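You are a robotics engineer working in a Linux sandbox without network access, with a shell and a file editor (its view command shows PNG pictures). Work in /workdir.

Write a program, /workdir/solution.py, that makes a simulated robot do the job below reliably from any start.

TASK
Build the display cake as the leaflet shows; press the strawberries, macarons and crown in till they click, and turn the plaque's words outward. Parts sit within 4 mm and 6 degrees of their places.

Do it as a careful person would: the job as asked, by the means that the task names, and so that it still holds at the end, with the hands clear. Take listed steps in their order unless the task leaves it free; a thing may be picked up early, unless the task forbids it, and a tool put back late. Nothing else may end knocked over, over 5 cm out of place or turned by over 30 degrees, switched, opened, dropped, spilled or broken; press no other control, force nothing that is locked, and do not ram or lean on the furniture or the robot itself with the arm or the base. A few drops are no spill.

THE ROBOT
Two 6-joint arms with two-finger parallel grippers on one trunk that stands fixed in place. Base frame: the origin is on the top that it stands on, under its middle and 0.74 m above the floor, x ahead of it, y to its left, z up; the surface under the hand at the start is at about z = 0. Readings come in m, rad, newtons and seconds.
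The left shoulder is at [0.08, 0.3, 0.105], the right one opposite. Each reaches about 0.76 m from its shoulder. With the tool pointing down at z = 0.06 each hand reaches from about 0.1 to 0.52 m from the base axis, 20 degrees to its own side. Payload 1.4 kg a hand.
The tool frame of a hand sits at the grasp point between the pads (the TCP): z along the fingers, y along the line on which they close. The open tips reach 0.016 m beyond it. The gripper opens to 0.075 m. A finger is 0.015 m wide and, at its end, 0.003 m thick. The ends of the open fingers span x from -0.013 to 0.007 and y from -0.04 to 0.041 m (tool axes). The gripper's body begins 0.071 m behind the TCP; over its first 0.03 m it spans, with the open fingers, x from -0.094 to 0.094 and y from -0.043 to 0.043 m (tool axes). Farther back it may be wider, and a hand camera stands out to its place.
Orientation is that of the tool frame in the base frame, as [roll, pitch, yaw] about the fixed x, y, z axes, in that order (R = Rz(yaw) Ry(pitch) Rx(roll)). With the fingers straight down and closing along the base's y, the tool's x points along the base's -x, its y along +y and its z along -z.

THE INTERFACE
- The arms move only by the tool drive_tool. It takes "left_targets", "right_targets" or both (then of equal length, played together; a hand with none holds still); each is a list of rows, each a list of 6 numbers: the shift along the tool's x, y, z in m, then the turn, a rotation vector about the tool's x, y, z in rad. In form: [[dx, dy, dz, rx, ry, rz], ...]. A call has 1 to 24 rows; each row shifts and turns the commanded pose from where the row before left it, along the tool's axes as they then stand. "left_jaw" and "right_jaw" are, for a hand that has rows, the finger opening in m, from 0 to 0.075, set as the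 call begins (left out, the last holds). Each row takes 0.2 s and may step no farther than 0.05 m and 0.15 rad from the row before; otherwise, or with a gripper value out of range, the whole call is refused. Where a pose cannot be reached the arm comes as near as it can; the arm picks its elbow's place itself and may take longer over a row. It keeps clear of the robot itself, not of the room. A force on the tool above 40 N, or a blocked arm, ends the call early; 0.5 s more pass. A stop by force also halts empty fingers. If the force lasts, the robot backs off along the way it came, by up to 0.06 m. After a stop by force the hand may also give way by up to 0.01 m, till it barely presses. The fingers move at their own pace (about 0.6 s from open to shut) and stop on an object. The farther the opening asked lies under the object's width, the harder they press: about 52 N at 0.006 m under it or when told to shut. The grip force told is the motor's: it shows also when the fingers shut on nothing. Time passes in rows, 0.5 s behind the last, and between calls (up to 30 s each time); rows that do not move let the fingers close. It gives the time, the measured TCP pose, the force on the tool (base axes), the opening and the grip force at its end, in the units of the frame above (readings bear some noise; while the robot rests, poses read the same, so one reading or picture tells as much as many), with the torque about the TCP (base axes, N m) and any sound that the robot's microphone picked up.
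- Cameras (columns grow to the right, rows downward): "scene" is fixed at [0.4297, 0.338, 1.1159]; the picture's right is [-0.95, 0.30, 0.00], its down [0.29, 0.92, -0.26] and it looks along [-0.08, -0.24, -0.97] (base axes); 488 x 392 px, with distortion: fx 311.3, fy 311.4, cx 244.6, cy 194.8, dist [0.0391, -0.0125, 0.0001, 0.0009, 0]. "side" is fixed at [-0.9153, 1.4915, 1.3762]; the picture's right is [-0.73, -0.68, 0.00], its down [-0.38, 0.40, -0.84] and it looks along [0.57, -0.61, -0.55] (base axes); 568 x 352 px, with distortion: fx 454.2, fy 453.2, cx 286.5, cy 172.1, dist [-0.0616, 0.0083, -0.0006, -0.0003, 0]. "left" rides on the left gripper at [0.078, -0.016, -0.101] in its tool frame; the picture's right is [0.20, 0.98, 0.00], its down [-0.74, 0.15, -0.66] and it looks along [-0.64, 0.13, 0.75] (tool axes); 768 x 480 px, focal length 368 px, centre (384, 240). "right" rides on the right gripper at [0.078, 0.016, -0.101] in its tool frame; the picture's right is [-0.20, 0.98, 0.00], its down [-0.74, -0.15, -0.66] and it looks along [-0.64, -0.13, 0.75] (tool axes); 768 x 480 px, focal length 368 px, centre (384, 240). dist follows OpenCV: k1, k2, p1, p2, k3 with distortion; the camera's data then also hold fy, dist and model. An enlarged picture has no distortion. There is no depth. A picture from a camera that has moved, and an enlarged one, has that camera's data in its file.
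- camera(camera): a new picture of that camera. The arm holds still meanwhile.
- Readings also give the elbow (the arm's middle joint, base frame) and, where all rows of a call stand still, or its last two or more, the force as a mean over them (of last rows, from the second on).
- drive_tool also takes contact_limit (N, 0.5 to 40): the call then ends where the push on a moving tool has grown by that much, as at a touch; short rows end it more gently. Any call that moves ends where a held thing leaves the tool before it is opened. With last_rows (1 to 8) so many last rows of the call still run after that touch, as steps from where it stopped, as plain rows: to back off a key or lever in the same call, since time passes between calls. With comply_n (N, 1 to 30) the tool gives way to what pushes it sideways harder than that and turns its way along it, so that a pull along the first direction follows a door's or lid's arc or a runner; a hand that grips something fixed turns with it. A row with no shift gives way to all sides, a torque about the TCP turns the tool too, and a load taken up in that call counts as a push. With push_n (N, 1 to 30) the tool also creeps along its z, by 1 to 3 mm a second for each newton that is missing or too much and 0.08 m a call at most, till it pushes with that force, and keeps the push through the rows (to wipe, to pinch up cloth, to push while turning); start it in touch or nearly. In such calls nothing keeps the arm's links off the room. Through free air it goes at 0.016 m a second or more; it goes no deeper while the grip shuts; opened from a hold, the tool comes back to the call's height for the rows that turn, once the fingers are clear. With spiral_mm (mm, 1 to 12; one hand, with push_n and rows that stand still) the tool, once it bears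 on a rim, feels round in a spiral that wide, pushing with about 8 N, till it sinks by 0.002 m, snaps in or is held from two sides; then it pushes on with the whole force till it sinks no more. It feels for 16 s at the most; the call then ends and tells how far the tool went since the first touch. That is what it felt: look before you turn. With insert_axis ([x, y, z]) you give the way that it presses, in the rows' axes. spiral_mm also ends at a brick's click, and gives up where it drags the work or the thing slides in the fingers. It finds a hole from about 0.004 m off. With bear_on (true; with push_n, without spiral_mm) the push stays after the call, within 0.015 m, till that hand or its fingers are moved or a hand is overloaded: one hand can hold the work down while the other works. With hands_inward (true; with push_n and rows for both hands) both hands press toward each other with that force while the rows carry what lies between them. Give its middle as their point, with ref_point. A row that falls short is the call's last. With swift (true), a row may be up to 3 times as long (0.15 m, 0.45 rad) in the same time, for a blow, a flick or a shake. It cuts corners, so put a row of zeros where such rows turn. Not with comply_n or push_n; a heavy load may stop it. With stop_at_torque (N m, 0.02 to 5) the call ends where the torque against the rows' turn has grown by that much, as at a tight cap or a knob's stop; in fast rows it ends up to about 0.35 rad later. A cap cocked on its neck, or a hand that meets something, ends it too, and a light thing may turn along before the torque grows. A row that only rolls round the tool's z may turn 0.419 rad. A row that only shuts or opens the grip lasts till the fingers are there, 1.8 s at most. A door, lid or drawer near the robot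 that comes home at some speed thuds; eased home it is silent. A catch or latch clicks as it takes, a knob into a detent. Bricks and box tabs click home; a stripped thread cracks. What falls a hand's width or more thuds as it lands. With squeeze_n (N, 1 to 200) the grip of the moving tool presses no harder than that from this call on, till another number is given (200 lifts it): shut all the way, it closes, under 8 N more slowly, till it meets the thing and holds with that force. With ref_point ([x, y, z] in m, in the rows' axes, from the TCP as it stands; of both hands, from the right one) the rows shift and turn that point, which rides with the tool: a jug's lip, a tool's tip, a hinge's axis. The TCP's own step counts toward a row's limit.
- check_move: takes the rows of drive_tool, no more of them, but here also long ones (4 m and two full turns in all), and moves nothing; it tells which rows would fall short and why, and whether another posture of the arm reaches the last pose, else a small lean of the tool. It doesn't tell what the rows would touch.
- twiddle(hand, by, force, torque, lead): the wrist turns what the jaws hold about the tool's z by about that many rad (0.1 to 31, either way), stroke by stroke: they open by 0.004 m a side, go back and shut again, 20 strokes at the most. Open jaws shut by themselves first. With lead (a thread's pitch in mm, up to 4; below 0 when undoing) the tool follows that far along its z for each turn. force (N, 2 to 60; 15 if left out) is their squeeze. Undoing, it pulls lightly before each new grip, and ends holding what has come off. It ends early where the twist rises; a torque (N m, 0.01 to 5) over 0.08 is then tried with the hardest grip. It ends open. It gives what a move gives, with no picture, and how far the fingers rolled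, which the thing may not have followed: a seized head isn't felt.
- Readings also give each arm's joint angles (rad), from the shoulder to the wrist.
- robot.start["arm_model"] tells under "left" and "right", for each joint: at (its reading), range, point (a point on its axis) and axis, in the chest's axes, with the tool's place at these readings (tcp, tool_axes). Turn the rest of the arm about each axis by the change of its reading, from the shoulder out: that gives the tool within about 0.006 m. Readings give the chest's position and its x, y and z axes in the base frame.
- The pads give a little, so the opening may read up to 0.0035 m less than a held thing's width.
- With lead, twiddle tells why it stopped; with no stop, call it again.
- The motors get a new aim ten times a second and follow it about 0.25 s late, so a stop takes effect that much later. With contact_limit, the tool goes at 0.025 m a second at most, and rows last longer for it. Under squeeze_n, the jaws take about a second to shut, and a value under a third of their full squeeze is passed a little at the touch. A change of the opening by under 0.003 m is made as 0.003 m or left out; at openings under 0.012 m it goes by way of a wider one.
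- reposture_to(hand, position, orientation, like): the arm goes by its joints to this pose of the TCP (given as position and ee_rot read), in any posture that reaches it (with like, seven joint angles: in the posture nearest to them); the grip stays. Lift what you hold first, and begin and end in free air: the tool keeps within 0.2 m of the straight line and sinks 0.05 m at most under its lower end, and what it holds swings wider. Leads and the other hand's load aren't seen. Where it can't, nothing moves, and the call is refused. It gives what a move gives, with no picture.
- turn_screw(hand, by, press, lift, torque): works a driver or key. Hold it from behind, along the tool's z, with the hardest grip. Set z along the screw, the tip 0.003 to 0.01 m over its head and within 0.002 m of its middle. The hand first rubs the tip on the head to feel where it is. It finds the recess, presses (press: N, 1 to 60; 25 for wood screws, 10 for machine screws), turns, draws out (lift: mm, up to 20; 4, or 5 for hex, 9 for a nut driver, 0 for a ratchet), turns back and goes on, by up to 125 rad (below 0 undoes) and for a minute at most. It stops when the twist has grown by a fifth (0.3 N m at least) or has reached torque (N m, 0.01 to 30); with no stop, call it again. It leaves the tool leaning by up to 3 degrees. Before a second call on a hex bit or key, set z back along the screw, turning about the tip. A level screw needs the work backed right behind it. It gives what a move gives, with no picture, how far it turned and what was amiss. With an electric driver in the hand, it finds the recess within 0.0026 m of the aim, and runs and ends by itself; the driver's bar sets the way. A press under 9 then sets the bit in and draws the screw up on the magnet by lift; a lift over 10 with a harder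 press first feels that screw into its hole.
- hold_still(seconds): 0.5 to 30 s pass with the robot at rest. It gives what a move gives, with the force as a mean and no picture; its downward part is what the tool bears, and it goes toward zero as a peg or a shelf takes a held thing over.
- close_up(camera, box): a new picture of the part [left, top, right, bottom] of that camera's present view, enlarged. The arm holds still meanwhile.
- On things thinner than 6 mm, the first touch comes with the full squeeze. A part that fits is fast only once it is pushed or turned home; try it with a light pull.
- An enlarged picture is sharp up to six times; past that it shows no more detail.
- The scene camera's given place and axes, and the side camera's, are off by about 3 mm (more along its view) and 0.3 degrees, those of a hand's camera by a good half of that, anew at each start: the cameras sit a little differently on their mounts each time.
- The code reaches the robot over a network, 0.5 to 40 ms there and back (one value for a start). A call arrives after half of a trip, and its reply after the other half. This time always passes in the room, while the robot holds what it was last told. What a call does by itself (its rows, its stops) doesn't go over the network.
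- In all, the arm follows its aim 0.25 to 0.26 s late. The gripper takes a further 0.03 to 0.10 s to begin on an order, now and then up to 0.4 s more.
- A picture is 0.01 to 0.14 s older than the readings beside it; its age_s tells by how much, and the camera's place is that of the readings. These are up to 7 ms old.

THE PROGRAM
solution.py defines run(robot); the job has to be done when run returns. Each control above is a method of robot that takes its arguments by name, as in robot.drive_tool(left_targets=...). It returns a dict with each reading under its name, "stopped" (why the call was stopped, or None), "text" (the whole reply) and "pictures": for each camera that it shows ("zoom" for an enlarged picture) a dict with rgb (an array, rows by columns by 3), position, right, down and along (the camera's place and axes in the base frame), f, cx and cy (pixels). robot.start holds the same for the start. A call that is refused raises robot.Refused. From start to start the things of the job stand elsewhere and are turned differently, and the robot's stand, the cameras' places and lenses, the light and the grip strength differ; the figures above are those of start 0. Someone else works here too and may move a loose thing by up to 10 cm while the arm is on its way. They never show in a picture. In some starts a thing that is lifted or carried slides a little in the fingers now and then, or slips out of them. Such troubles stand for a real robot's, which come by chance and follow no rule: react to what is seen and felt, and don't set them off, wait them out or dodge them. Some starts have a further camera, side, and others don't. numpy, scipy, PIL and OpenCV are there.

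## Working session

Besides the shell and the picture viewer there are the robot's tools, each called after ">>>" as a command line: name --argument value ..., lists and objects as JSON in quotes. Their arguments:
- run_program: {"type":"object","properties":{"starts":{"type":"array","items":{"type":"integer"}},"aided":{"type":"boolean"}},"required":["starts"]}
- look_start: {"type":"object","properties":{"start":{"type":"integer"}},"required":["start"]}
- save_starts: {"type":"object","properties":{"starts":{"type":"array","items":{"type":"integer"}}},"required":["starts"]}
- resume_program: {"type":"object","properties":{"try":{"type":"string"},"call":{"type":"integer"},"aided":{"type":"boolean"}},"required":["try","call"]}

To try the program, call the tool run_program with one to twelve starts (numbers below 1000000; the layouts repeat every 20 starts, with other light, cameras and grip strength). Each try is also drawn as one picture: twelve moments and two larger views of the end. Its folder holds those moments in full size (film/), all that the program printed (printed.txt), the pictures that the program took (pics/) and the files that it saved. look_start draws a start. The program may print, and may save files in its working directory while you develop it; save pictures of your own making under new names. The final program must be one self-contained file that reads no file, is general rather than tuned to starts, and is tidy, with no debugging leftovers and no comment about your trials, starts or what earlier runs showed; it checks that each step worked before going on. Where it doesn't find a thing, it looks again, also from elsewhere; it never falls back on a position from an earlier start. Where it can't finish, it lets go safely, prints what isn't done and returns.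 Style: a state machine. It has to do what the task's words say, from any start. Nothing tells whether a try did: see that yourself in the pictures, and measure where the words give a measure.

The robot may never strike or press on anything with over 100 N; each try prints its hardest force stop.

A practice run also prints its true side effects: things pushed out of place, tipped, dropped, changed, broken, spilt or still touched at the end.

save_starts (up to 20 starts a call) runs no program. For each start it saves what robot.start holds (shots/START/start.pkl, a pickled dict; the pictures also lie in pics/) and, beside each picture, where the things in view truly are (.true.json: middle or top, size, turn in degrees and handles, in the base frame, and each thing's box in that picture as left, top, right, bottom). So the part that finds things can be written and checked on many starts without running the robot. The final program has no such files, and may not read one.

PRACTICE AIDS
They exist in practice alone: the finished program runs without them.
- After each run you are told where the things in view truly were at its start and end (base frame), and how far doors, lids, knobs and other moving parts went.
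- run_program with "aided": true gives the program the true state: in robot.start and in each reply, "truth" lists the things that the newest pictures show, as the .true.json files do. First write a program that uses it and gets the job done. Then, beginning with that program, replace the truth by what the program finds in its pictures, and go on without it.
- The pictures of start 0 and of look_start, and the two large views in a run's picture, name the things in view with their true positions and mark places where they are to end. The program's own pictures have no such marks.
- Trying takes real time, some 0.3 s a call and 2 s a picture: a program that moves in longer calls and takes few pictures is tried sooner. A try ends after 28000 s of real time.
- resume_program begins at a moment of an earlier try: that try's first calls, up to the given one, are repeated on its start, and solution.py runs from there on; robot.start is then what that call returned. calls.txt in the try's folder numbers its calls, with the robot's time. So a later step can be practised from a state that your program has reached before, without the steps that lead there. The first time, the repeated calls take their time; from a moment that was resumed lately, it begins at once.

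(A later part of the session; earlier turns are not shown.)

```bash
cd /workdir && cat src/e_arms.py
```

```text
# ---------------------------------------------------------------- the arms

FULL_OPENING, MOST_ROWS = 0.075, 24
MOST_LEAN = 0.45  # rad; a command farther beyond its joint counts as a blocked arm
MOST_SAG = 0.05  # rad
COMPLIANCE = np.array([0, 0.8, 1.6, 5.0, 21.0, 15.0]) / 1000  # rad per N m, between a motor and its link
BACKLASH = np.array([2.4, 0.5, 0.2, 0.4, 0.5, 1.5]) / 1000
FRICTION = np.array([5.0, 12.0, 10.0, 8.3, 6.5, 6.3]) / 1000  # rad by which a moving joint trails its command
CREEP = np.array([3.0, 1.0, 2.0, 2.3, 2.5, 2.0]) / 1000  # rad that a joint turns while its friction builds up
STIFFNESS = np.array([80.0, 80, 80, 10, 10, 10])  # N m per rad by which a command lies beyond its joint
LINK_MASSES = ((0, (0, 0, 0.13), 1.2, 1), (1, (0.12, 0, 0.05), 1.0, 2), (2, (0.04, 0, 0.03), 0.45, 3),
               (3, (-0.04, 0, -0.12), 0.9, 5))  # link, centre, kg, last joint that carries it
ERROR_SPREAD = np.array([30, 10, 10, 60, 45, 45] + [15, 12, 4] + [12, 12] + [2, 2, 2, 3, 3, 3]) / 1000


class Trouble(Exception):
    """A step that didn't work."""


class Barred(Trouble):
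    """A move that the arm's controller wouldn't make."""


def downward_torques(frames, point):
    """The torques of the joints that match one newton pressing down at a point."""
    upper, fore, wrist, tool = frames
    centre = apply(wrist, [WRIST_LINK, 0, 0])
    axes = np.stack([0 * centre, upper[..., :3, 1], fore[..., :3, 1], wrist[..., :3, 1], wrist[..., :3, 2], tool[..., :3, 2]], -2)
    pivots = np.stack([centre, upper[..., :3, 3], fore[..., :3, 3], wrist[..., :3, 3], centre, centre], -2)
    return np.sum(axes * np.cross(point[..., None, :] - pivots, -UP), -1)


def gravity_torques(hand, q):
    frames = link_frames(hand, q)
    return sum(9.81 * mass * downward_torques(frames, apply(frames[link], middle)) * (np.arange(6) <= last)
               for link, middle, mass, last in LINK_MASSES)


def leaning(hand, q, point):
    """How far the commands must lie beyond the joints for each newton that a point of the tool presses down with."""
    frames = link_frames(hand, q)
    return downward_torques(frames, (frames[3] @ np.r_[point, 1])[..., :3]) / STIFFNESS


def lead_after(lead, step):
    """How far the commands lead the motors once these have made a step."""
    full = FRICTION * np.sign(step)
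    return full + (lead - full) * np.exp(-np.abs(step) / CREEP)


def rows_between(poses):
    steps = inverse(poses[:-1]) @ poses[1:]
    return np.c_[steps[:, :3, 3], rotvec(steps[:, :3, :3])].round(10)


class Arm:
    """One arm: its readings, the errors of those readings, and what it holds.

    errors: six joint offsets, a shift and a tilt of the base, and a shift and a turn of the camera on its mount.
    Joint vectors are those of the links (reading plus error) unless they are named read or command.
    The command lies beyond the reading by a lead, against friction, and by a sag; doubt tells how ill it is known.
    aim is where the command would take the links in free air; while touching, moves begin from there.
    retreat is the pose to which the tool can go straight back while it is among things.
    setbacks are the joint vectors of plans that went wrong, each with whether it was barred.
    """

    def __init__(self, hand, start):
        self.hand = hand
        self.forget_errors()
        self.read_mount = inverse(read_tool(start, hand)) @ camera_pose(start["pictures"][hand])
        self.read = self.command = read_joints(start, hand)
        self.lead, self.sag, self.heading, self.doubt = np.zeros(6), np.zeros(6), np.zeros(6), 0.0
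        self.width, self.force, self.setbacks = FULL_OPENING, np.zeros(3), []
        self.white, self.part, self.hold, self.touching, self.retreat = None, None, None, False, None
        self.update(start)
        self.aim = self.q

    def forget_errors(self):
        self.errors, self.base, self.sightings, self.calibrated = np.zeros(17), np.eye(4), [], False

    def update(self, reply):
        angles, from_pose = read_joints(reply, self.hand), joints_for(self.hand, read_tool(reply, self.hand))
        self.read = 0.7 * angles + 0.3 * from_pose if np.all(np.abs(from_pose - angles) < 0.01) else angles
        self.width, self.force = reply[self.hand + "_grip_width"], np.array(reply[self.hand + "_force"])

    def bent(self, read, heading):
        return read + COMPLIANCE * gravity_torques(self.hand, read) - BACKLASH * heading

    @property
    def q(self):
        return self.bent(self.read, self.heading) + self.errors[:6]

    @property
    def origin(self):
        return self.aim if self.touching else self.q

    @property
    def tool(self):
        return self.tool_at(self.q)

    @property
    def mount(self):
        return nudged(self.read_mount, self.errors[11:])

    @property
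    def camera(self):
        return self.tool @ self.mount

    def tool_at(self, q):
        return self.base @ forward(self.hand, q)

    def joints(self, tool):
        return joints_for(self.hand, inverse(self.base) @ tool)

    def room(self, q):
        """How far (rad) joint vectors are from the limits, and from bringing the wrist over the base's axis."""
        wrist = apply(link_frames(self.hand, np.nan_to_num(q))[2], [WRIST_LINK, 0, 0]) - arm_base(self.hand)
        radius = wrist[..., 0] * np.cos(q[..., 0]) + wrist[..., 1] * np.sin(q[..., 0])
        return np.fmin(joint_room(q - self.errors[:6]), 4 * (radius - 0.04))

    def spheres(self, q, opening, load=None):
        centres, radii = arm_spheres(self.hand, q, opening, load)
        return apply(self.base, centres), radii

    def load(self):
        return None if self.part is None else part_spheres(self.part.kind, self.hold)

    def sight(self, view, fit, pose):
        """Note that a thing whose pose is known was fitted in a view of this hand's camera."""
        spread = 4 * np.linalg.inv(fit.information + np.eye(6)) + np.diag([0.0005] * 3 + [0.002] * 3) ** 2
        weights = np.linalg.cholesky(np.linalg.inv(spread)).T
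        self.sightings.append((self.bent(self.read, self.heading), inverse(view.pose) @ fit.pose, pose, weights))

    def calibrate(self):
        """Fit the errors to the sightings. Returns how far off each of them stays, in deviations."""
        bent = np.array([sighting[0] for sighting in self.sightings])

        def residuals(errors):
            self.errors, self.base = errors, frame(turn([errors[9], errors[10], 0]), errors[6:9])
            cameras = self.tool_at(bent + errors[:6]) @ self.mount
            misses = [weights @ difference(camera @ seen, pose) for camera, (_, seen, pose, weights) in zip(cameras, self.sightings)]
            return np.concatenate(misses + [errors / ERROR_SPREAD])

        best = least_squares(residuals, self.errors, loss="soft_l1", f_scale=2.0, x_scale=ERROR_SPREAD).x
        return np.sqrt(np.mean(residuals(best)[:-len(best)].reshape(-1, 6) ** 2, 1))

    def wariness(self, q):
        """How much speaks against joint vectors for being like those that went wrong."""
        squares = [(np.sum((np.nan_to_num(q) - setback) ** 2, -1), barred) for setback, barred in self.setbacks]
        return sum(3 * np.exp(-square / 0.2) + (12 if barred else 3) * np.exp(-square / 0.007) for square, barred in squares)

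    def targets(self, commands):
        return {self.hand + "_targets": rows_between(forward(self.hand, commands)).tolist()}

    def halt(self):
        """A move has ended early, which leaves the command about where the joints are."""
        self.command, self.lead, self.aim, self.doubt = self.read, np.zeros(6), self.q, 0.8

    def commands(self, path):
        """The commanded joints, from the present one on, that take the links along a path; and the motors' steps."""
        last, headings = self.origin, [self.heading]
        for goal in path:
            moves = np.abs(goal - last) > BACKLASH
            headings.append(np.where(moves, np.sign(goal - last), headings[-1]))
            last = np.where(moves, goal, last)
        path = np.vstack([self.origin, path])
        motors = 2 * path - self.bent(path, np.array(headings))
        steps = np.diff(motors, axis=0)
        wanted = motors + list(itertools.accumulate(steps, lead_after, initial=self.lead))
        return self.command + wanted - wanted[0], steps

    def arrive(self, before, steps):
        """The motors were sent through steps from a reading. In free air, learn from where they got to."""
        if not self.touching:
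            steps = steps + (self.read - before - steps.sum(0)) / len(steps)
        for step in steps:
            self.heading, self.lead = np.clip(self.heading + step / BACKLASH, -1, 1), lead_after(self.lead, step)
        if not self.touching:
            surprise = self.command - self.read - self.sag - self.lead
            self.command, surprise = self.command - self.doubt * surprise, (1 - self.doubt) * surprise
            self.sag, self.doubt = np.clip(self.sag + 0.35 * surprise, -MOST_SAG, MOST_SAG), 0.6 * self.doubt
            self.lead = np.clip(self.lead + 0.65 * surprise, -2.5 * FRICTION, 2.5 * FRICTION)


def part_spheres(kind, pose):
    """Spheres (x, y, z, radius) that fill a part, carried by a pose."""
    if kind is PLAQUE:
        spheres = [(0, y, z, 0.0035) for y in np.linspace(-0.025, 0.025, 6) for z in (0.003, 0.02, 0.037)]
    else:
        spheres = []
        for radius, low, high in kind.drums:
            r = min(radius, (high - low) / 2)
            for z in np.linspace(low + r, high - r, int(np.ceil((high - low) / (1.6 * r)))):
                count = int(np.clip(3 * (radius - r) / r, 6, 16))
                spheres += [(*p, r) for p in (ring(radius - r, count, z=z) if radius > r + 0.001 else [(0, 0, z)])]
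    spheres = np.array(spheres)
    return np.c_[apply(pose, spheres[:, :3]), spheres[:, 3]]


class Body:
    """The robot: moves both arms and takes pictures."""

    def __init__(self, robot):
        self.robot = robot
        self.arms = {hand: Arm(hand, robot.start) for hand in HANDS}
        self.reply, self.clicks = robot.start, 0

    def other(self, arm):
        return self.arms[OTHER[arm.hand]]

    def note(self, reply):
        self.reply = self.listen(reply)
        for arm in self.arms.values():
            arm.update(reply)
        return reply

    def listen(self, reply):
        sounds = reply["text"].partition("heard:")[2].partition("\n")[0]
        self.clicks += "snap" in sounds or "click" in sounds
        return reply

    def drive(self, arm, commands, jaw=None):
        """Send an arm's command through joint vectors that begin with the present one. Returns why it ended early, or None."""
        arguments = arm.targets(commands)
        if jaw is not None and (jaw == 0 or abs(jaw - arm.width) > 0.002):
            arguments[arm.hand + "_jaw"] = float(np.clip(jaw, 0, FULL_OPENING))
        reply = self.note(self.robot.drive_tool(**arguments))
        arm.command = commands[-1]
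        stopped = reply["stopped"] or ("the arm can't go there" if "out of reach" in reply["text"] else None)
        if stopped:
            arm.halt()
        return stopped

    def follow(self, arm, path, jaw=None, leeway=0.025):
        """Move an arm along a path of joint vectors, one row for each; in free air it has to arrive within leeway."""
        for first in range(0, len(path), MOST_ROWS):
            chunk, before = path[first:first + MOST_ROWS], arm.read
            commands, steps = arm.commands(chunk)
            if "short by" in self.listen(self.robot.check_move(**arm.targets(commands)))["text"]:
                raise Barred(f"the {arm.hand} arm may not go there")
            stopped = self.drive(arm, commands, None if first else jaw)
            if stopped:
                raise Trouble(f"the {arm.hand} arm was stopped: {stopped}")
            arm.aim = chunk[-1]
            held_up = not arm.touching and np.linalg.norm((arm.tool - arm.tool_at(arm.aim))[:3, 3]) > leeway * (1 + arm.doubt)
            arm.touching = arm.touching or held_up
            arm.arrive(before, steps)
            if held_up:
                arm.retreat = arm.tool if arm.retreat is None else arm.retreat
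                raise Trouble(f"the {arm.hand} hand has met something")

    def bear_down(self, arm, point, forces):
        """Press straight down at a point of the tool with growing forces, till something clicks, then ease off.

        Returns the least height that the tool came to.
        """
        rest, lean, clicks, deepest = arm.command, leaning(arm.hand, arm.q, point), self.clicks, arm.tool[2, 3]
        most = min(MOST_LEAN / np.abs(lean).max(), *np.where(lean > 0, JOINT_HIGH - rest, rest - JOINT_LOW) / (np.abs(lean) + 1e-9))
        for force in sorted({min(force, most) for force in forces}) + [0.0]:
            if self.clicks > clicks and force:
                continue
            goal = rest + force * lean
            stopped = self.drive(arm, np.linspace(arm.command, goal, int(np.abs(goal - arm.command).max() / 0.04) + 3))
            deepest = min(deepest, arm.tool[2, 3])
            if stopped:
                break
        return deepest

    def rows(self, arm, corners, step):
        """Joint vectors along straight joint moves through the corners, eased at each, at most step (m) apart."""
        rows, start = [], arm.origin
        for corner in corners:
            fine = rows_between(arm.tool_at(np.linspace(start, corner, 21)))
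            length = 20 * max(np.linalg.norm(fine[:, :3], axis=1).max(), np.linalg.norm(fine[:, 3:], axis=1).max() / 3)
            strides = np.ones(1)
            while length * strides.max() / strides.sum() > step:
                ramp = np.arange(1, len(strides) + 2)
                strides = np.minimum(np.minimum(ramp, 0.8 * ramp[::-1]), 2.4)
            rows += list(start + np.outer(np.cumsum(strides) / strides.sum(), corner - start))
            start = corner
        return np.array(rows)

    def travel(self, arm, corners, jaw=None):
        """Move an arm through free air along a list of corners."""
        self.follow(arm, self.rows(arm, corners, 0.038), jaw)

    def straight_path(self, arm, goal, step):
        """Joint vectors that take a tool straight to a pose, gently at the end, and which of them it can reach."""
        start = arm.tool_at(arm.origin)
        change = difference(goal, start)
        count = int(max(np.linalg.norm(change[:3]), np.linalg.norm(change[3:]) / 6) / step) + 1
        shares = np.r_[np.arange(1, count) / count, 1 - 0.25 / count, 1] if count > 1 else [1.0]
        path = arm.joints(np.array([nudged(start, change * share) for share in shares]))
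        return path, np.logical_and.accumulate(arm.room(path) > -0.03)

    def line(self, arm, goal, step=0.012, jaw=None):
        path, reachable = self.straight_path(arm, goal, step)
        if not reachable.all():
            raise Barred("a straight move is out of reach")
        self.follow(arm, path, jaw, 0.009)

    def settle(self, arm, goal, tolerance=0.001, tries=2, point=(0, 0, 0), weights=(1, 1, 1)):
        """Nudge a tool till a point of it is where a pose would have it. Small misses are left to the wrist alone."""
        with contextlib.suppress(Barred):
            for _ in range(tries):
                miss = (apply(goal, point) - apply(arm.tool, point)) * weights
                if np.linalg.norm(miss) > 0.003:
                    self.line(arm, goal, 0.006)
                elif np.linalg.norm(miss) > tolerance:
                    turns = 0.01 * np.eye(6)[3:5]
                    effects = np.array([apply(tool, point) - apply(arm.tool, point) for tool in arm.tool_at(arm.q + turns)]) * weights
                    self.follow(arm, [arm.q + np.linalg.solve(effects @ effects.T + 2e-7 * np.eye(2), effects @ miss) @ turns])

    def touch(self, arm):
        """From here on the tool may bear on something, so moves count from its aim, not from where it is."""
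        arm.touching, arm.aim = True, arm.q

    def withdraw(self, arm):
        """Draw a tool straight back towards its retreat, if it has one."""
        retreat, arm.retreat = arm.retreat, None
        try:
            if retreat is not None:
                path, reachable = self.straight_path(arm, retreat, 0.012)
                if reachable.any():
                    self.follow(arm, path[reachable])
        finally:
            arm.touching = False

    def grip(self, arm, opening):
        """Set the jaws while the arm holds still."""
        self.drive(arm, np.array([arm.command] * 2), opening)

    def picture(self, camera, pose=None, points=None):
        """A new picture; with the camera's pose and some points, an enlarged one that shows these points."""
        if points is None:
            return self.listen(self.robot.camera(camera=camera))["pictures"][camera]
        whole = self.robot.start["pictures"][camera]
        size = np.array(whole["rgb"].shape[1::-1])
        local = apply(inverse(pose), points)
        pixels = local[:, :2] / np.maximum(local[:, 2:], 0.02) * whole["f"] + [whole["cx"], whole["cy"]]
        low, high = np.clip(pixels.min(0), 0, size), np.clip(pixels.max(0), 0, size)
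        half = size / 2 * np.clip(((high - low) / size).max(), 1 / 6, 0.98)
        middle = np.clip((low + high) / 2, half, size - half)
        box = [int(k) for k in np.r_[middle - half, middle + half]]
        return self.listen(self.robot.close_up(camera=camera, box=box))["pictures"]["zoom"]

    def hand_view(self, arm, points=None):
        picture = self.picture(arm.hand, arm.camera, points)
        pose = arm.camera @ inverse(arm.read_mount) @ inverse(forward(arm.hand, arm.read)) @ camera_pose(picture)
        return View(picture, pose, arm.white, hand_bodies(arm.tool, arm.width))
```

```bash
cd /workdir && cat src/f_planning.py
```

```text
# ---------------------------------------------------------------- planning

JOINT_COST = np.array([0.45, 0.45, 0.4, 0.28, 0.2, 0.14])
LINKS = sum(len(spheres) for spheres in LINK_SPHERES)
# The controller keeps a hand, as commanded, a margin away from these cores of the bases and the shoulders.
KEEP_OUT = {hand: [slab(np.eye(4), (45, 75), (y - 84, y + 84), (0, 48)) for y in (300, -300)]
            + [post(np.eye(4), (60, -300 * SIDE[hand]), 45, 84, 126)] for hand in HANDS}
SHOULDER_CORE, KEEP_OUT_MARGIN = 0.025, 0.028


def sphere_gaps(centres, radii, other_centres, other_radii):
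    """For sets of spheres (..., n, 3): the least gap of each set to one other set."""
    points = centres.reshape(-1, 3)
    r = np.broadcast_to(radii, centres.shape[:-1]).ravel()
    reach = (other_radii.max() + 0.04 + r)[:, None]
    near = np.nonzero(np.all((points > other_centres.min(0) - reach) & (points < other_centres.max(0) + reach), 1))[0]
    gaps = np.full(len(points), 0.04)
    for batch in np.array_split(near, len(near) // 20000 + 1):
        if len(batch):
            gaps[batch] = (cdist(points[batch], other_centres) - other_radii).min(1) - r[batch]
    return gaps.reshape(centres.shape[:-1]).min(-1)


def aside(hand, yaw=1.4):
    """A posture in which an arm leaves the table to the other one."""
    return np.array([yaw * SIDE[hand], -0.3, 1.6, 0.9, 0, 0])


def padded(centres, radii, extra):
    """An arm's spheres, with those of its links enlarged."""
    return centres, radii + extra * (np.arange(len(radii)) >= len(radii) - LINKS)


class Space:
    """The free space of one arm, with a given opening and load, among solids.

    The other arm counts as it stands if it is given, else as standing aside.
    """

    def __init__(self, arm, solids, opening, load=None, other=None):
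        self.arm, self.solids, self.opening, self.load = arm, solids, opening, load
        hand = OTHER[arm.hand]
        spheres = other.spheres(other.q, other.width, other.load()) if other else arm_spheres(hand, aside(hand), FULL_OPENING)
        self.other = padded(*spheres, 0.015)

    def gaps(self, q, enough=0.03):
        """The clearance at joint vectors; negative too where they are out of reach. The links keep 1 cm more."""
        q = np.asarray(q)
        gaps, valid = np.full(q.shape[:-1], -1.0), self.arm.room(q) > 0
        if valid.any():
            centres, radii = padded(*self.arm.spheres(q[valid], self.opening, self.load), 0.01)
            shoulder = np.broadcast_to(arm_base(self.arm.hand), (len(centres), 1, 3))
            trunk = np.concatenate([centres[:, -LINKS:3 - LINKS], shoulder], 1)
            own = np.linalg.norm(centres[:, :-LINKS, None] - trunk[:, None], axis=-1) - radii[:-LINKS, None] - 0.052
            gaps[valid] = np.min([clearance(centres, radii, self.solids, enough), own.min((1, 2)),
                                  sphere_gaps(centres, radii, *self.other), self.allowance(q[valid], enough)], 0)
        return gaps

    def allowance(self, q, enough):
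        """How far the hand is from where the controller won't let it go."""
        arm = self.arm
        frames, hand = link_frames(arm.hand, q + arm.read + arm.sag - arm.q), hand_spheres(arm.hand, self.opening)
        centres, radii = apply(frames[3], hand[:, :3]), hand[:, 3] + KEEP_OUT_MARGIN
        shoulder = np.linalg.norm(centres - frames[0][:, None, :3, 3], axis=-1) - radii - SHOULDER_CORE
        return np.minimum(clearance(centres, radii, KEEP_OUT[arm.hand], enough), shoulder.min(1))

    def route(self, start, goal, margin=0.018):
        """Corners of a joint path that keeps a margin, except near ends that don't; None where none is found."""
        ends = np.array([start, goal])
        end_gaps, end_points = np.minimum(self.gaps(ends, margin + 0.01), margin), self.arm.tool_at(ends)[:, :3, 3]
        end_room = np.minimum(self.arm.room(ends), 0.02)

        def free(q):
            away = np.linalg.norm(self.arm.tool_at(q)[:, None, :3, 3] - end_points, axis=-1)
            needed = np.minimum((end_gaps - 0.002 + 0.2 * away).min(1), margin)
            return (self.gaps(q, margin + 0.01) >= needed) & (self.arm.room(q) >= end_room.min() - 0.005)

        def passable(a, b):
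            return free(np.linspace(a, b, int(np.abs((b - a) * JOINT_COST).sum() / 0.018) + 3)[1:-1]).all()

        if passable(start, goal):
            return [goal]
        rng = np.random.default_rng(0)
        raised = np.concatenate([self.arm.joints(shifted(self.arm.tool_at(ends), UP * z)) for z in (0.03, 0.06, 0.1, 0.15)])
        for count in (150, 500):
            along = start + rng.choice([0, 0, 0.3, 0.5, 0.7, 1, 1], (count, 1)) * (goal - start)
            scatter = rng.normal(size=(count, 6)) * rng.uniform(0.02, 0.16, (count, 1)) / JOINT_COST
            nodes = np.vstack([raised[np.isfinite(raised).all(1)], along + scatter - [0, 0.1, 0.1, 0, 0, 0]])
            nodes = np.vstack([ends, nodes[free(nodes)]])
            lengths, checked = cdist(nodes * JOINT_COST, nodes * JOINT_COST) ** 1.15 + 0.05, set()
            lengths[0, 1] = lengths[1, 0] = 0
            for _ in range(count):
                before = dijkstra(lengths, indices=1, return_predecessors=True)[1]
                if before[0] < 0:
                    break
                chain = [0]
                while chain[-1] != 1:
                    chain.append(before[chain[-1]])
                for i, j in zip(chain, chain[1:]):
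                    if (i, j) not in checked and not passable(nodes[i], nodes[j]):
                        lengths[i, j] = lengths[j, i] = 0
                        break
                    checked.add((i, j))
                else:
                    return list(nodes[chain[1:]])
        return None


def viewpoints(arm, point, distances, count=3000):
    """Joint vectors, within reach, from which the hand's camera sees a point just above the fingertips."""
    rng = np.random.default_rng(1)
    R = rot(2, rng.uniform(0, 2 * np.pi, count)) @ rot(1, rng.uniform(2.1, 3.1, count)) @ rot(2, rng.uniform(0, 2 * np.pi, count))
    cameras = frame(R @ rot(0, -0.3), point - R[:, :, 2] * rng.uniform(*distances, (count, 1)))
    q = arm.joints(cameras @ inverse(arm.mount))
    return q[arm.room(q) > 0.15]


FINGERTIP, HOVER, STANDOFF = 0.0155, 0.045, 0.05
JAW_SLACK, TIGHT_SLACK, WIDE_SLACK = 0.013, 0.007, 0.02
SKEWS = (-0.7, -0.35, 0.35, 0.7)
HANDOVER_COST, REGRIP_COST = 3.5, 18.0
# How awkward it is to place a part at each hold angle, in degrees. At -40 the camera looks along its axis.
AWKWARDNESS = ((-180, 40), (-105, 12), (-70, 8), (-40, 8), (-15, 4), (0, 1), (12, 0), (30, 0), (50, 1), (70, 3.5), (95, 9), (180, 40))


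def hold_angle(hold):
    """The angle from the fingers to a held part's foot; positive where the foot points to the camera's side."""
    return np.arctan2(-hold[..., 0, 2], -hold[..., 2, 2])


def flipped(kind, pose):
    return pose @ frame(rot(0, np.pi), [0, 0, kind.low + kind.high])


def alike(kind, pose, count=36):
    """The poses, over turns about its axis, that leave a part the same."""
    count = {TIER: 4, PLAQUE: 1}.get(kind, count)
    return pose @ frame(rot(2, 2 * np.pi * np.arange(count) / count))


def nearest_tool(kind, pose, hold, tool):
    """Of the tool poses that give a hold on a part at a pose, the one that is turned least from a given one."""
    tools = alike(kind, pose, 720) @ inverse(hold)
    return tools[np.argmax(np.einsum("nij,ij->n", tools[:, :3, :3], tool[:3, :3]))]


class Holds:
    """Ways to hold a part: its poses in the tool's frame, the widths of the grip, their firmness, their ease for placing."""

    def __init__(self, kind, poses, widths, firmness):
        self.kind, self.poses, self.widths, self.firmness = kind, np.array(poses), np.array(widths), np.array(firmness)
        angles = np.degrees(hold_angle(self.poses))
        self.ease = -np.interp(np.abs(angles) + 12 if kind is TIER else angles, *zip(*AWKWARDNESS))

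    def tools(self, pose):
        """Tool poses (hold, turn) for a part at a pose."""
        return alike(self.kind, pose)[None] @ inverse(self.poses)[:, None]


@functools.cache
def all_holds(kind):
    """The holds in which nothing but the pads meets the part."""
    found, solids = [], part_solids(kind, np.eye(4))
    depths = ((0.004, -2.5), (0.0065, -1.0), (0.011, 0.0)) if kind in (PILLAR, CANDLE, PLAQUE) else ((0.0065, -1.0), (0.011, 0.0))
    for (z, width, spin), (depth, firmness) in itertools.product(kind.grips, depths):
        spheres = hand_spheres("left", width + 0.002)
        for angle in np.radians(np.arange(-180, 180, 10)):
            R = rot(1, angle + np.pi) @ rot(2, spin)
            pose = frame(R, [0.0015 - 0.4 * depth, 0, FINGERTIP - depth] - R[:, 2] * z)
            if clearance(apply(inverse(pose), spheres[:, :3]), spheres[:, 3], solids) > -0.0003:
                found.append((pose, width, firmness - 4 * (width > 0.05)))
    return Holds(kind, *zip(*found))


def held(arm):
    """The hold that an arm has now; for a reversible part, either way up."""
    kind = arm.part.kind
    poses = [arm.hold] + [flipped(kind, arm.hold)] * kind.reversible
    return Holds(kind, poses, [arm.width + 0.002] * len(poses), [0.0] * len(poses))


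def gap_merit(gaps):
    return -np.interp(gaps, [-0.004, 0, 0.002, 0.004, 0.007, 0.012], [40, 12, 6, 2.5, 0.8, 0])


def room_merit(room):
    return -np.interp(room, [0, 0.1, 0.3], [4, 1, 0])


def rate_descents(arm, holds, tools, solids, wanted=True, least=0.0015, slack=JAW_SLACK, rises=UP):
    """The merit of coming straight down to each tool pose with the jaws a little open; -inf where it can't be done."""
    merits = np.full(tools.shape[:2], -np.inf)
    q = arm.joints(np.stack([shifted(tools, rises * z) for z in (0, 0.008, 0.02, HOVER)]))
    room, reach = arm.room(q).min(0), np.linalg.norm((tools[..., :3, 3] - arm_base(arm.hand))[..., :2], axis=-1)
    posture = room_merit(room) - 1.5 * (1 + tools[..., 2, 2]) - 10 * np.maximum(reach - 0.45, 0) - arm.wariness(q[0])
    for width in np.unique(holds.widths):
        chosen = (room > 0.04) & ((holds.widths == width) & wanted)[:, None]
        space, gaps = Space(arm, solids, width + slack), np.where(chosen, 0.012, -1.0)
        for step, spare in zip(q, (0, 0.0005, 0.001, 0.003)):
            chosen = gaps > least
            gaps[chosen] = np.minimum(gaps[chosen], space.gaps(step[chosen], 0.015) - spare)
        chosen = gaps > least
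        merits[chosen] = (gap_merit(gaps) + posture)[chosen]
    return merits


class Plan:
    """A tool pose for an arm, with the hold that it gives on a part and the merit of going there."""

    def __init__(self, merit=-np.inf, arm=None, tool=None, hold=None, width=None, slack=JAW_SLACK, **details):
        self.merit, self.arm, self.tool, self.hold, self.width, self.slack = merit, arm, tool, hold, width, slack
        self.__dict__.update(details)

    def __bool__(self):
        return bool(np.isfinite(self.merit))


def best_of(plans):
    return max(plans, key=lambda plan: plan.merit, default=Plan())


def descent(arm, pose, solids, least=0.0015):
    """The best way for an arm to lower what it holds to a pose."""
    holds = held(arm)
    tools = holds.tools(pose)
    merits = rate_descents(arm, holds, tools, solids, least=least)
    merits -= np.nan_to_num(np.linalg.norm((arm.joints(tools) - arm.q) * JOINT_COST, axis=-1)) - holds.ease[:, None]
    i, k = np.unravel_index(merits.argmax(), merits.shape)
    return Plan(merits[i, k], arm, tools[i, k], holds.poses[i], holds.widths[i])


def meetings(giver, kind, poses, width, merits):
    """Plans for the other hand to pinch a part that lies at one of the poses; their tools are in the giver's frame.

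    merits tell what each of the kind's holds is worth to that hand.
    """
    holds, plans = all_holds(kind), []
    for i, pose in itertools.product(np.argsort(-merits)[:30], poses):
        if merits[i] > best_of(plans).merit - 3:
            tools = alike(kind, pose, 24) @ inverse(holds.poses[i])
            gaps = np.full(len(tools), 0.04)
            for back, retreat in ((0, None), (0, 0.0), (0.012, None), (0.03, None), (0, 0.015), (0, 0.035)):
                giving = hand_spheres(giver, width + (-0.002 if retreat is None else JAW_SLACK))
                taking = hand_spheres(OTHER[giver], holds.widths[i] + (JAW_SLACK if retreat is None else 0))
                gaps = np.minimum(gaps, sphere_gaps(apply(tools @ frame(p=-back * UP), taking[:, :3]), taking[:, 3],
                                                    giving[:, :3] - (retreat or 0) * UP, giving[:, 3]))
                tools, gaps = tools[gaps > 0.002], gaps[gaps > 0.002]
            plans += [Plan(merits[i] + gap_merit(gap - 0.0015), None, tool, holds.poses[i], holds.widths[i]) for tool, gap in zip(tools, gaps)]
    return plans


class Prospects:
    """What each hold of a kind is worth to each arm on the way to a seat.

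    A part goes there directly, by way of the other hand, or after being set down and gripped anew.
    Handovers count as hoped for until best() needs to know.
    """

    def __init__(self, kind, direct):
        self.kind, self.direct, self.hoped, self.known = kind, direct, {}, set()
        for hand, merits in direct.items():
            passed = -REGRIP_COST if kind is TIER else direct[OTHER[hand]].max() - HANDOVER_COST
            self.hoped[hand] = np.maximum(merits, max(passed, -REGRIP_COST))

    def best(self, hand, merits):
        """The hold whose prospect and given merit add up to the most, and that sum."""
        holds, hoped, direct = all_holds(self.kind), self.hoped[hand], self.direct[hand]
        while True:
            i = np.argmax(hoped + merits)
            if (hand, i) in self.known or hoped[i] <= max(direct[i], -REGRIP_COST) or not np.isfinite(merits[i]):
                return i, hoped[i] + merits[i]
            poses = [holds.poses[i]] + [flipped(self.kind, holds.poses[i])] * self.kind.reversible
            meeting = best_of(meetings(hand, self.kind, poses, holds.widths[i], self.direct[OTHER[hand]] + holds.firmness))
            hoped[i] = max(direct[i], meeting.merit - HANDOVER_COST, -REGRIP_COST)
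            self.known.add((hand, i))


class Planner:
    """Chooses how to pick, hand over, place, press and set down."""

    def __init__(self, body, world):
        self.body, self.world = body, world

    def placing_merits(self, arm, kind, seats):
        """For each hold of a kind, the merit of the best way to place it in one of the seats."""
        holds, solids = all_holds(kind), self.world.solids()
        rated = [rate_descents(arm, holds, holds.tools(self.world.cake @ seat.local), solids, holds.ease > -12) for seat in seats]
        return holds.ease + np.max(rated, (0, 2))

    def prospects(self, kind, seats):
        return Prospects(kind, {hand: self.placing_merits(arm, kind, seats) for hand, arm in self.body.arms.items()})

    def pick(self, part, arm, prospects, tight=False, turn_cost=0.0):
        """The best way for an arm to pick a part up.

        Where it is tight, the jaws may open less and brush what is near, come in at a slant, or grip askew.
        rise is the direction in which the hand leaves again.
        """
        kind, plans, holds = part.kind, [], all_holds(part.kind)
        ways = [(0.0, JAW_SLACK, 0.0)]
        if tight:
            ways += [(0.0, TIGHT_SLACK, 2.0)] + [(skew, WIDE_SLACK, 25 * abs(skew)) for skew in SKEWS if not kind.period]
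        for (skew, slack, cost), pose in itertools.product(ways, [part.pose] + [flipped(kind, part.pose)] * kind.reversible):
            solids = self.world.solids([part] * (not skew) + ["cloth"] * tight)
            tools = holds.tools(frame(rot(2, skew), part.middle - rot(2, skew) @ part.middle) @ pose)
            rises = unit(UP - 2.5 * tools[..., :3, 2] * (tight and abs(pose[2, 2]) < 0.9))
            merits = rate_descents(arm, holds, tools, solids, True, -0.003 if tight else 0.0015, slack, rises) + holds.firmness[:, None]
            merits -= turn_cost * np.sqrt(np.maximum(3 - np.einsum("...ij,ij", tools[..., :3, :3], arm.tool[:3, :3]), 0))
            i, merit = prospects.best(arm.hand, merits.max(1))
            k = merits[i].argmax()
            plans.append(Plan(merit - cost - 3 * part.failures, arm, tools[i, k], holds.poses[i], holds.widths[i], slack,
                              part=part, tight=tight, rise=rises[i, k]))
        return best_of(plans)

    def place(self, arm, seats, least=0.0015):
        """The best way to one of the seats, counting how hard each order of filling them makes the later ones."""
        solids = self.world.solids()

        @functools.cache
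        def onward(filled):
            taken = [solid for seat in filled for solid in part_solids(seat.kind, self.world.cake @ seat.local)]
            options = []
            for seat in seats:
                if seat not in filled:
                    plan = descent(arm, self.world.cake @ seat.local, solids + taken, least)
                    plan.seat = seat
                    options.append(((max(plan.merit, -25) if filled else plan.merit) + 0.9 * onward(filled | {seat})[0], plan))
            return max(options, key=lambda option: option[0], default=(0.0, None))

        return onward(frozenset())[1]

    def free_spots(self, arm, radius):
        """Level spots on an arm's side of the table, far from other things and from each other."""
        world = self.world
        grid = np.stack(np.meshgrid(np.arange(-0.2, 0.1, 0.02), SIDE[arm.hand] * np.arange(0.17, 0.47, 0.02), 0.0), -1)
        spots = apply(world.station, grid.reshape(-1, 3))
        levels = world.levels(spots[:, None] + ring(radius + 0.01, 8))
        reach = np.linalg.norm((spots - arm_base(arm.hand))[:, :2], axis=1)
        spots = (spots + levels[:, :1] * UP)[(np.ptp(levels, axis=1) < 0.001) & (reach > 0.16) & (reach < 0.42)]
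        things = [solid for solid in world.solids() if solid.high[2] > 0.015]
        gaps, chosen = clearance(spots[:, None] + 0.015 * UP, np.array([radius]), things, 0.06), []
        for spot, gap in zip(spots[np.argsort(-gaps)], np.sort(-gaps)):
            if gap < 0 and all(np.linalg.norm(spot - other) > 0.05 for other in chosen):
                chosen.append(spot)
        return chosen[:4]

    def set_down(self, arm, prospects):
        """A way to lay what an arm holds where it can be gripped better, or at least safely; pose is where it will rest."""
        kind, plans = arm.part.kind, []
        rests = [tilt for tilt in kind.rests if tilt > 1 or kind not in (PILLAR, CANDLE, PLAQUE)]
        as_held = [abs(hold_angle(arm.hold))]
        for tilts, lift in ((rests, 0.0), (rests, 0.008), (as_held, 0.002), (as_held, 0.012)):
            for spot in self.free_spots(arm, kind.shape.radius):
                for pose in resting_poses(kind, spot, spot[2], tilts)[::2]:
                    plan = descent(arm, shifted(pose, UP * lift), self.world.solids())
                    if plan:
                        again = best_of(self.pick(Part(kind, pose), other, prospects) for other in self.body.arms.values())
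                        plan.merit, plan.pose = plan.merit + 2 * max(again.merit, -30), pose
                        plans.append(plan)
                if len(plans) > 4:
                    break
            if plans:
                break
        return best_of(plans)

    def meetings(self, giver, seats):
        """The meetings for what an arm holds, best first; the taker's camera should see the part as it comes."""
        taker, kind = self.body.other(giver), giver.part.kind
        merits = self.placing_merits(taker, kind, seats) + all_holds(kind).firmness
        plans = sorted(meetings(giver.hand, kind, held(giver).poses, giver.width + 0.002, merits), key=lambda plan: -plan.merit)[:40]
        points = apply(giver.hold, kind.shape.points[::len(kind.shape.points) // 40 + 1])
        for plan in plans:
            eye = (plan.tool @ frame(p=-STANDOFF * UP) @ taker.mount)[:3, 3]
            plan.merit -= 5 * screened(eye, points, hand_bodies(np.eye(4), giver.width)).mean()
        return sorted(plans, key=lambda plan: -plan.merit)

    def handover(self, giver, seats):
        """A way to pass a part to the other hand; stand is the giver's joint vector for it."""
        taker, solids, plans = self.body.other(giver), self.world.solids(), []
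        rng = np.random.default_rng(2)
        places = rng.uniform((0.2, -0.12, 0.15), (0.42, 0.12, 0.32), (12000, 3))
        tools = frame(Rotation.from_quat(rng.normal(size=(len(places), 4))).as_matrix(), places)
        stands = giver.joints(np.stack([tools, tools @ frame(p=-STANDOFF * UP)]))
        room = giver.room(stands).min(0)
        tools, stands, room = tools[room > 0.15], stands[:, room > 0.15], room[room > 0.15]
        for meeting in self.meetings(giver, seats)[:10]:
            q = taker.joints(np.stack([tools @ meeting.tool, tools @ meeting.tool @ frame(p=-STANDOFF * UP)]))
            least = np.minimum(room, taker.room(q).min(0))
            merits = np.where(least > 0.15, 2 * room_merit(least / 1.5) - 8 * (tools[:, 2, 3] - 0.15), -np.inf)
            merits -= np.linalg.norm((stands[0] - giver.q) * JOINT_COST, axis=1) + taker.wariness(q[0])
            for i in np.argsort(-merits)[:25]:
                if not np.isfinite(merits[i]):
                    break
                giving, taking = (padded(*arm.spheres(at[0, i], FULL_OPENING), 0.015) for arm, at in ((giver, stands), (taker, q)))
                apart = min(sphere_gaps(a[0][-LINKS:], a[1][-LINKS:], *b) for a, b in ((giving, taking), (taking, giving)))
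                free = min(Space(arm, solids, FULL_OPENING).gaps(at).min() for arm, at in ((giver, stands[:, i]), (taker, q[:, i])))
                if apart > 0.012 and free > 0.025:
                    plans.append(Plan(meeting.merit + merits[i], taker, tools[i] @ meeting.tool, meeting.hold, meeting.width,
                                      stand=stands[0, i]))
                    break
        return best_of(plans)

    def press(self, arm, seat):
        """A way to press a seated part down with the shut fingertips; point is where they touch it, in the tool's frame."""
        top = apply(self.world.cake @ seat.local, [0, 0, seat.kind.high if seat.kind is not CROWN else 0.012])
        yaw, tilt, roll = (a.ravel() for a in np.meshgrid(np.arange(24) * np.pi / 12, np.arange(0, 1.2, 0.1), np.arange(12) * np.pi / 6))
        R = rot(2, yaw) @ rot(1, np.pi - tilt) @ rot(2, roll)
        points = np.c_[0.001 - 0.0045 * np.clip(R[:, 2, 0] / 0.15, -1, 1), -0.002 * np.clip(R[:, 2, 1] / 0.15, -1, 1),
                       np.full(len(R), FINGERTIP)]
        tools = frame(R, top - np.einsum("nij,nj->ni", R, points))
        q = arm.joints(np.stack([tools, shifted(tools, UP * 0.025)]))
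        lean = 28 * leaning(arm.hand, np.nan_to_num(q[0]), points.mean(0))
        room = np.minimum(arm.room(q).min(0), arm.room(q[0] + lean) + 0.05)
        gaps = np.full(len(R), -1.0)
        gaps[room > -0.2] = Space(arm, self.world.solids([seat.part]), 0.0).gaps(q[:, room > -0.2]).min(0)
        merits = gap_merit(gaps / 1.5) + room_merit(room) + 20 * np.minimum(room, 0) - 2 * tilt - 10 * np.abs(lean[:, 3:]).max(1)
        merits = np.where(gaps > 0.003, merits - np.linalg.norm((q[0] - arm.q) * JOINT_COST, axis=1) - arm.wariness(q[0]), -np.inf)
        i = merits.argmax()
        return Plan(merits[i], arm, tools[i], point=points[i])
```

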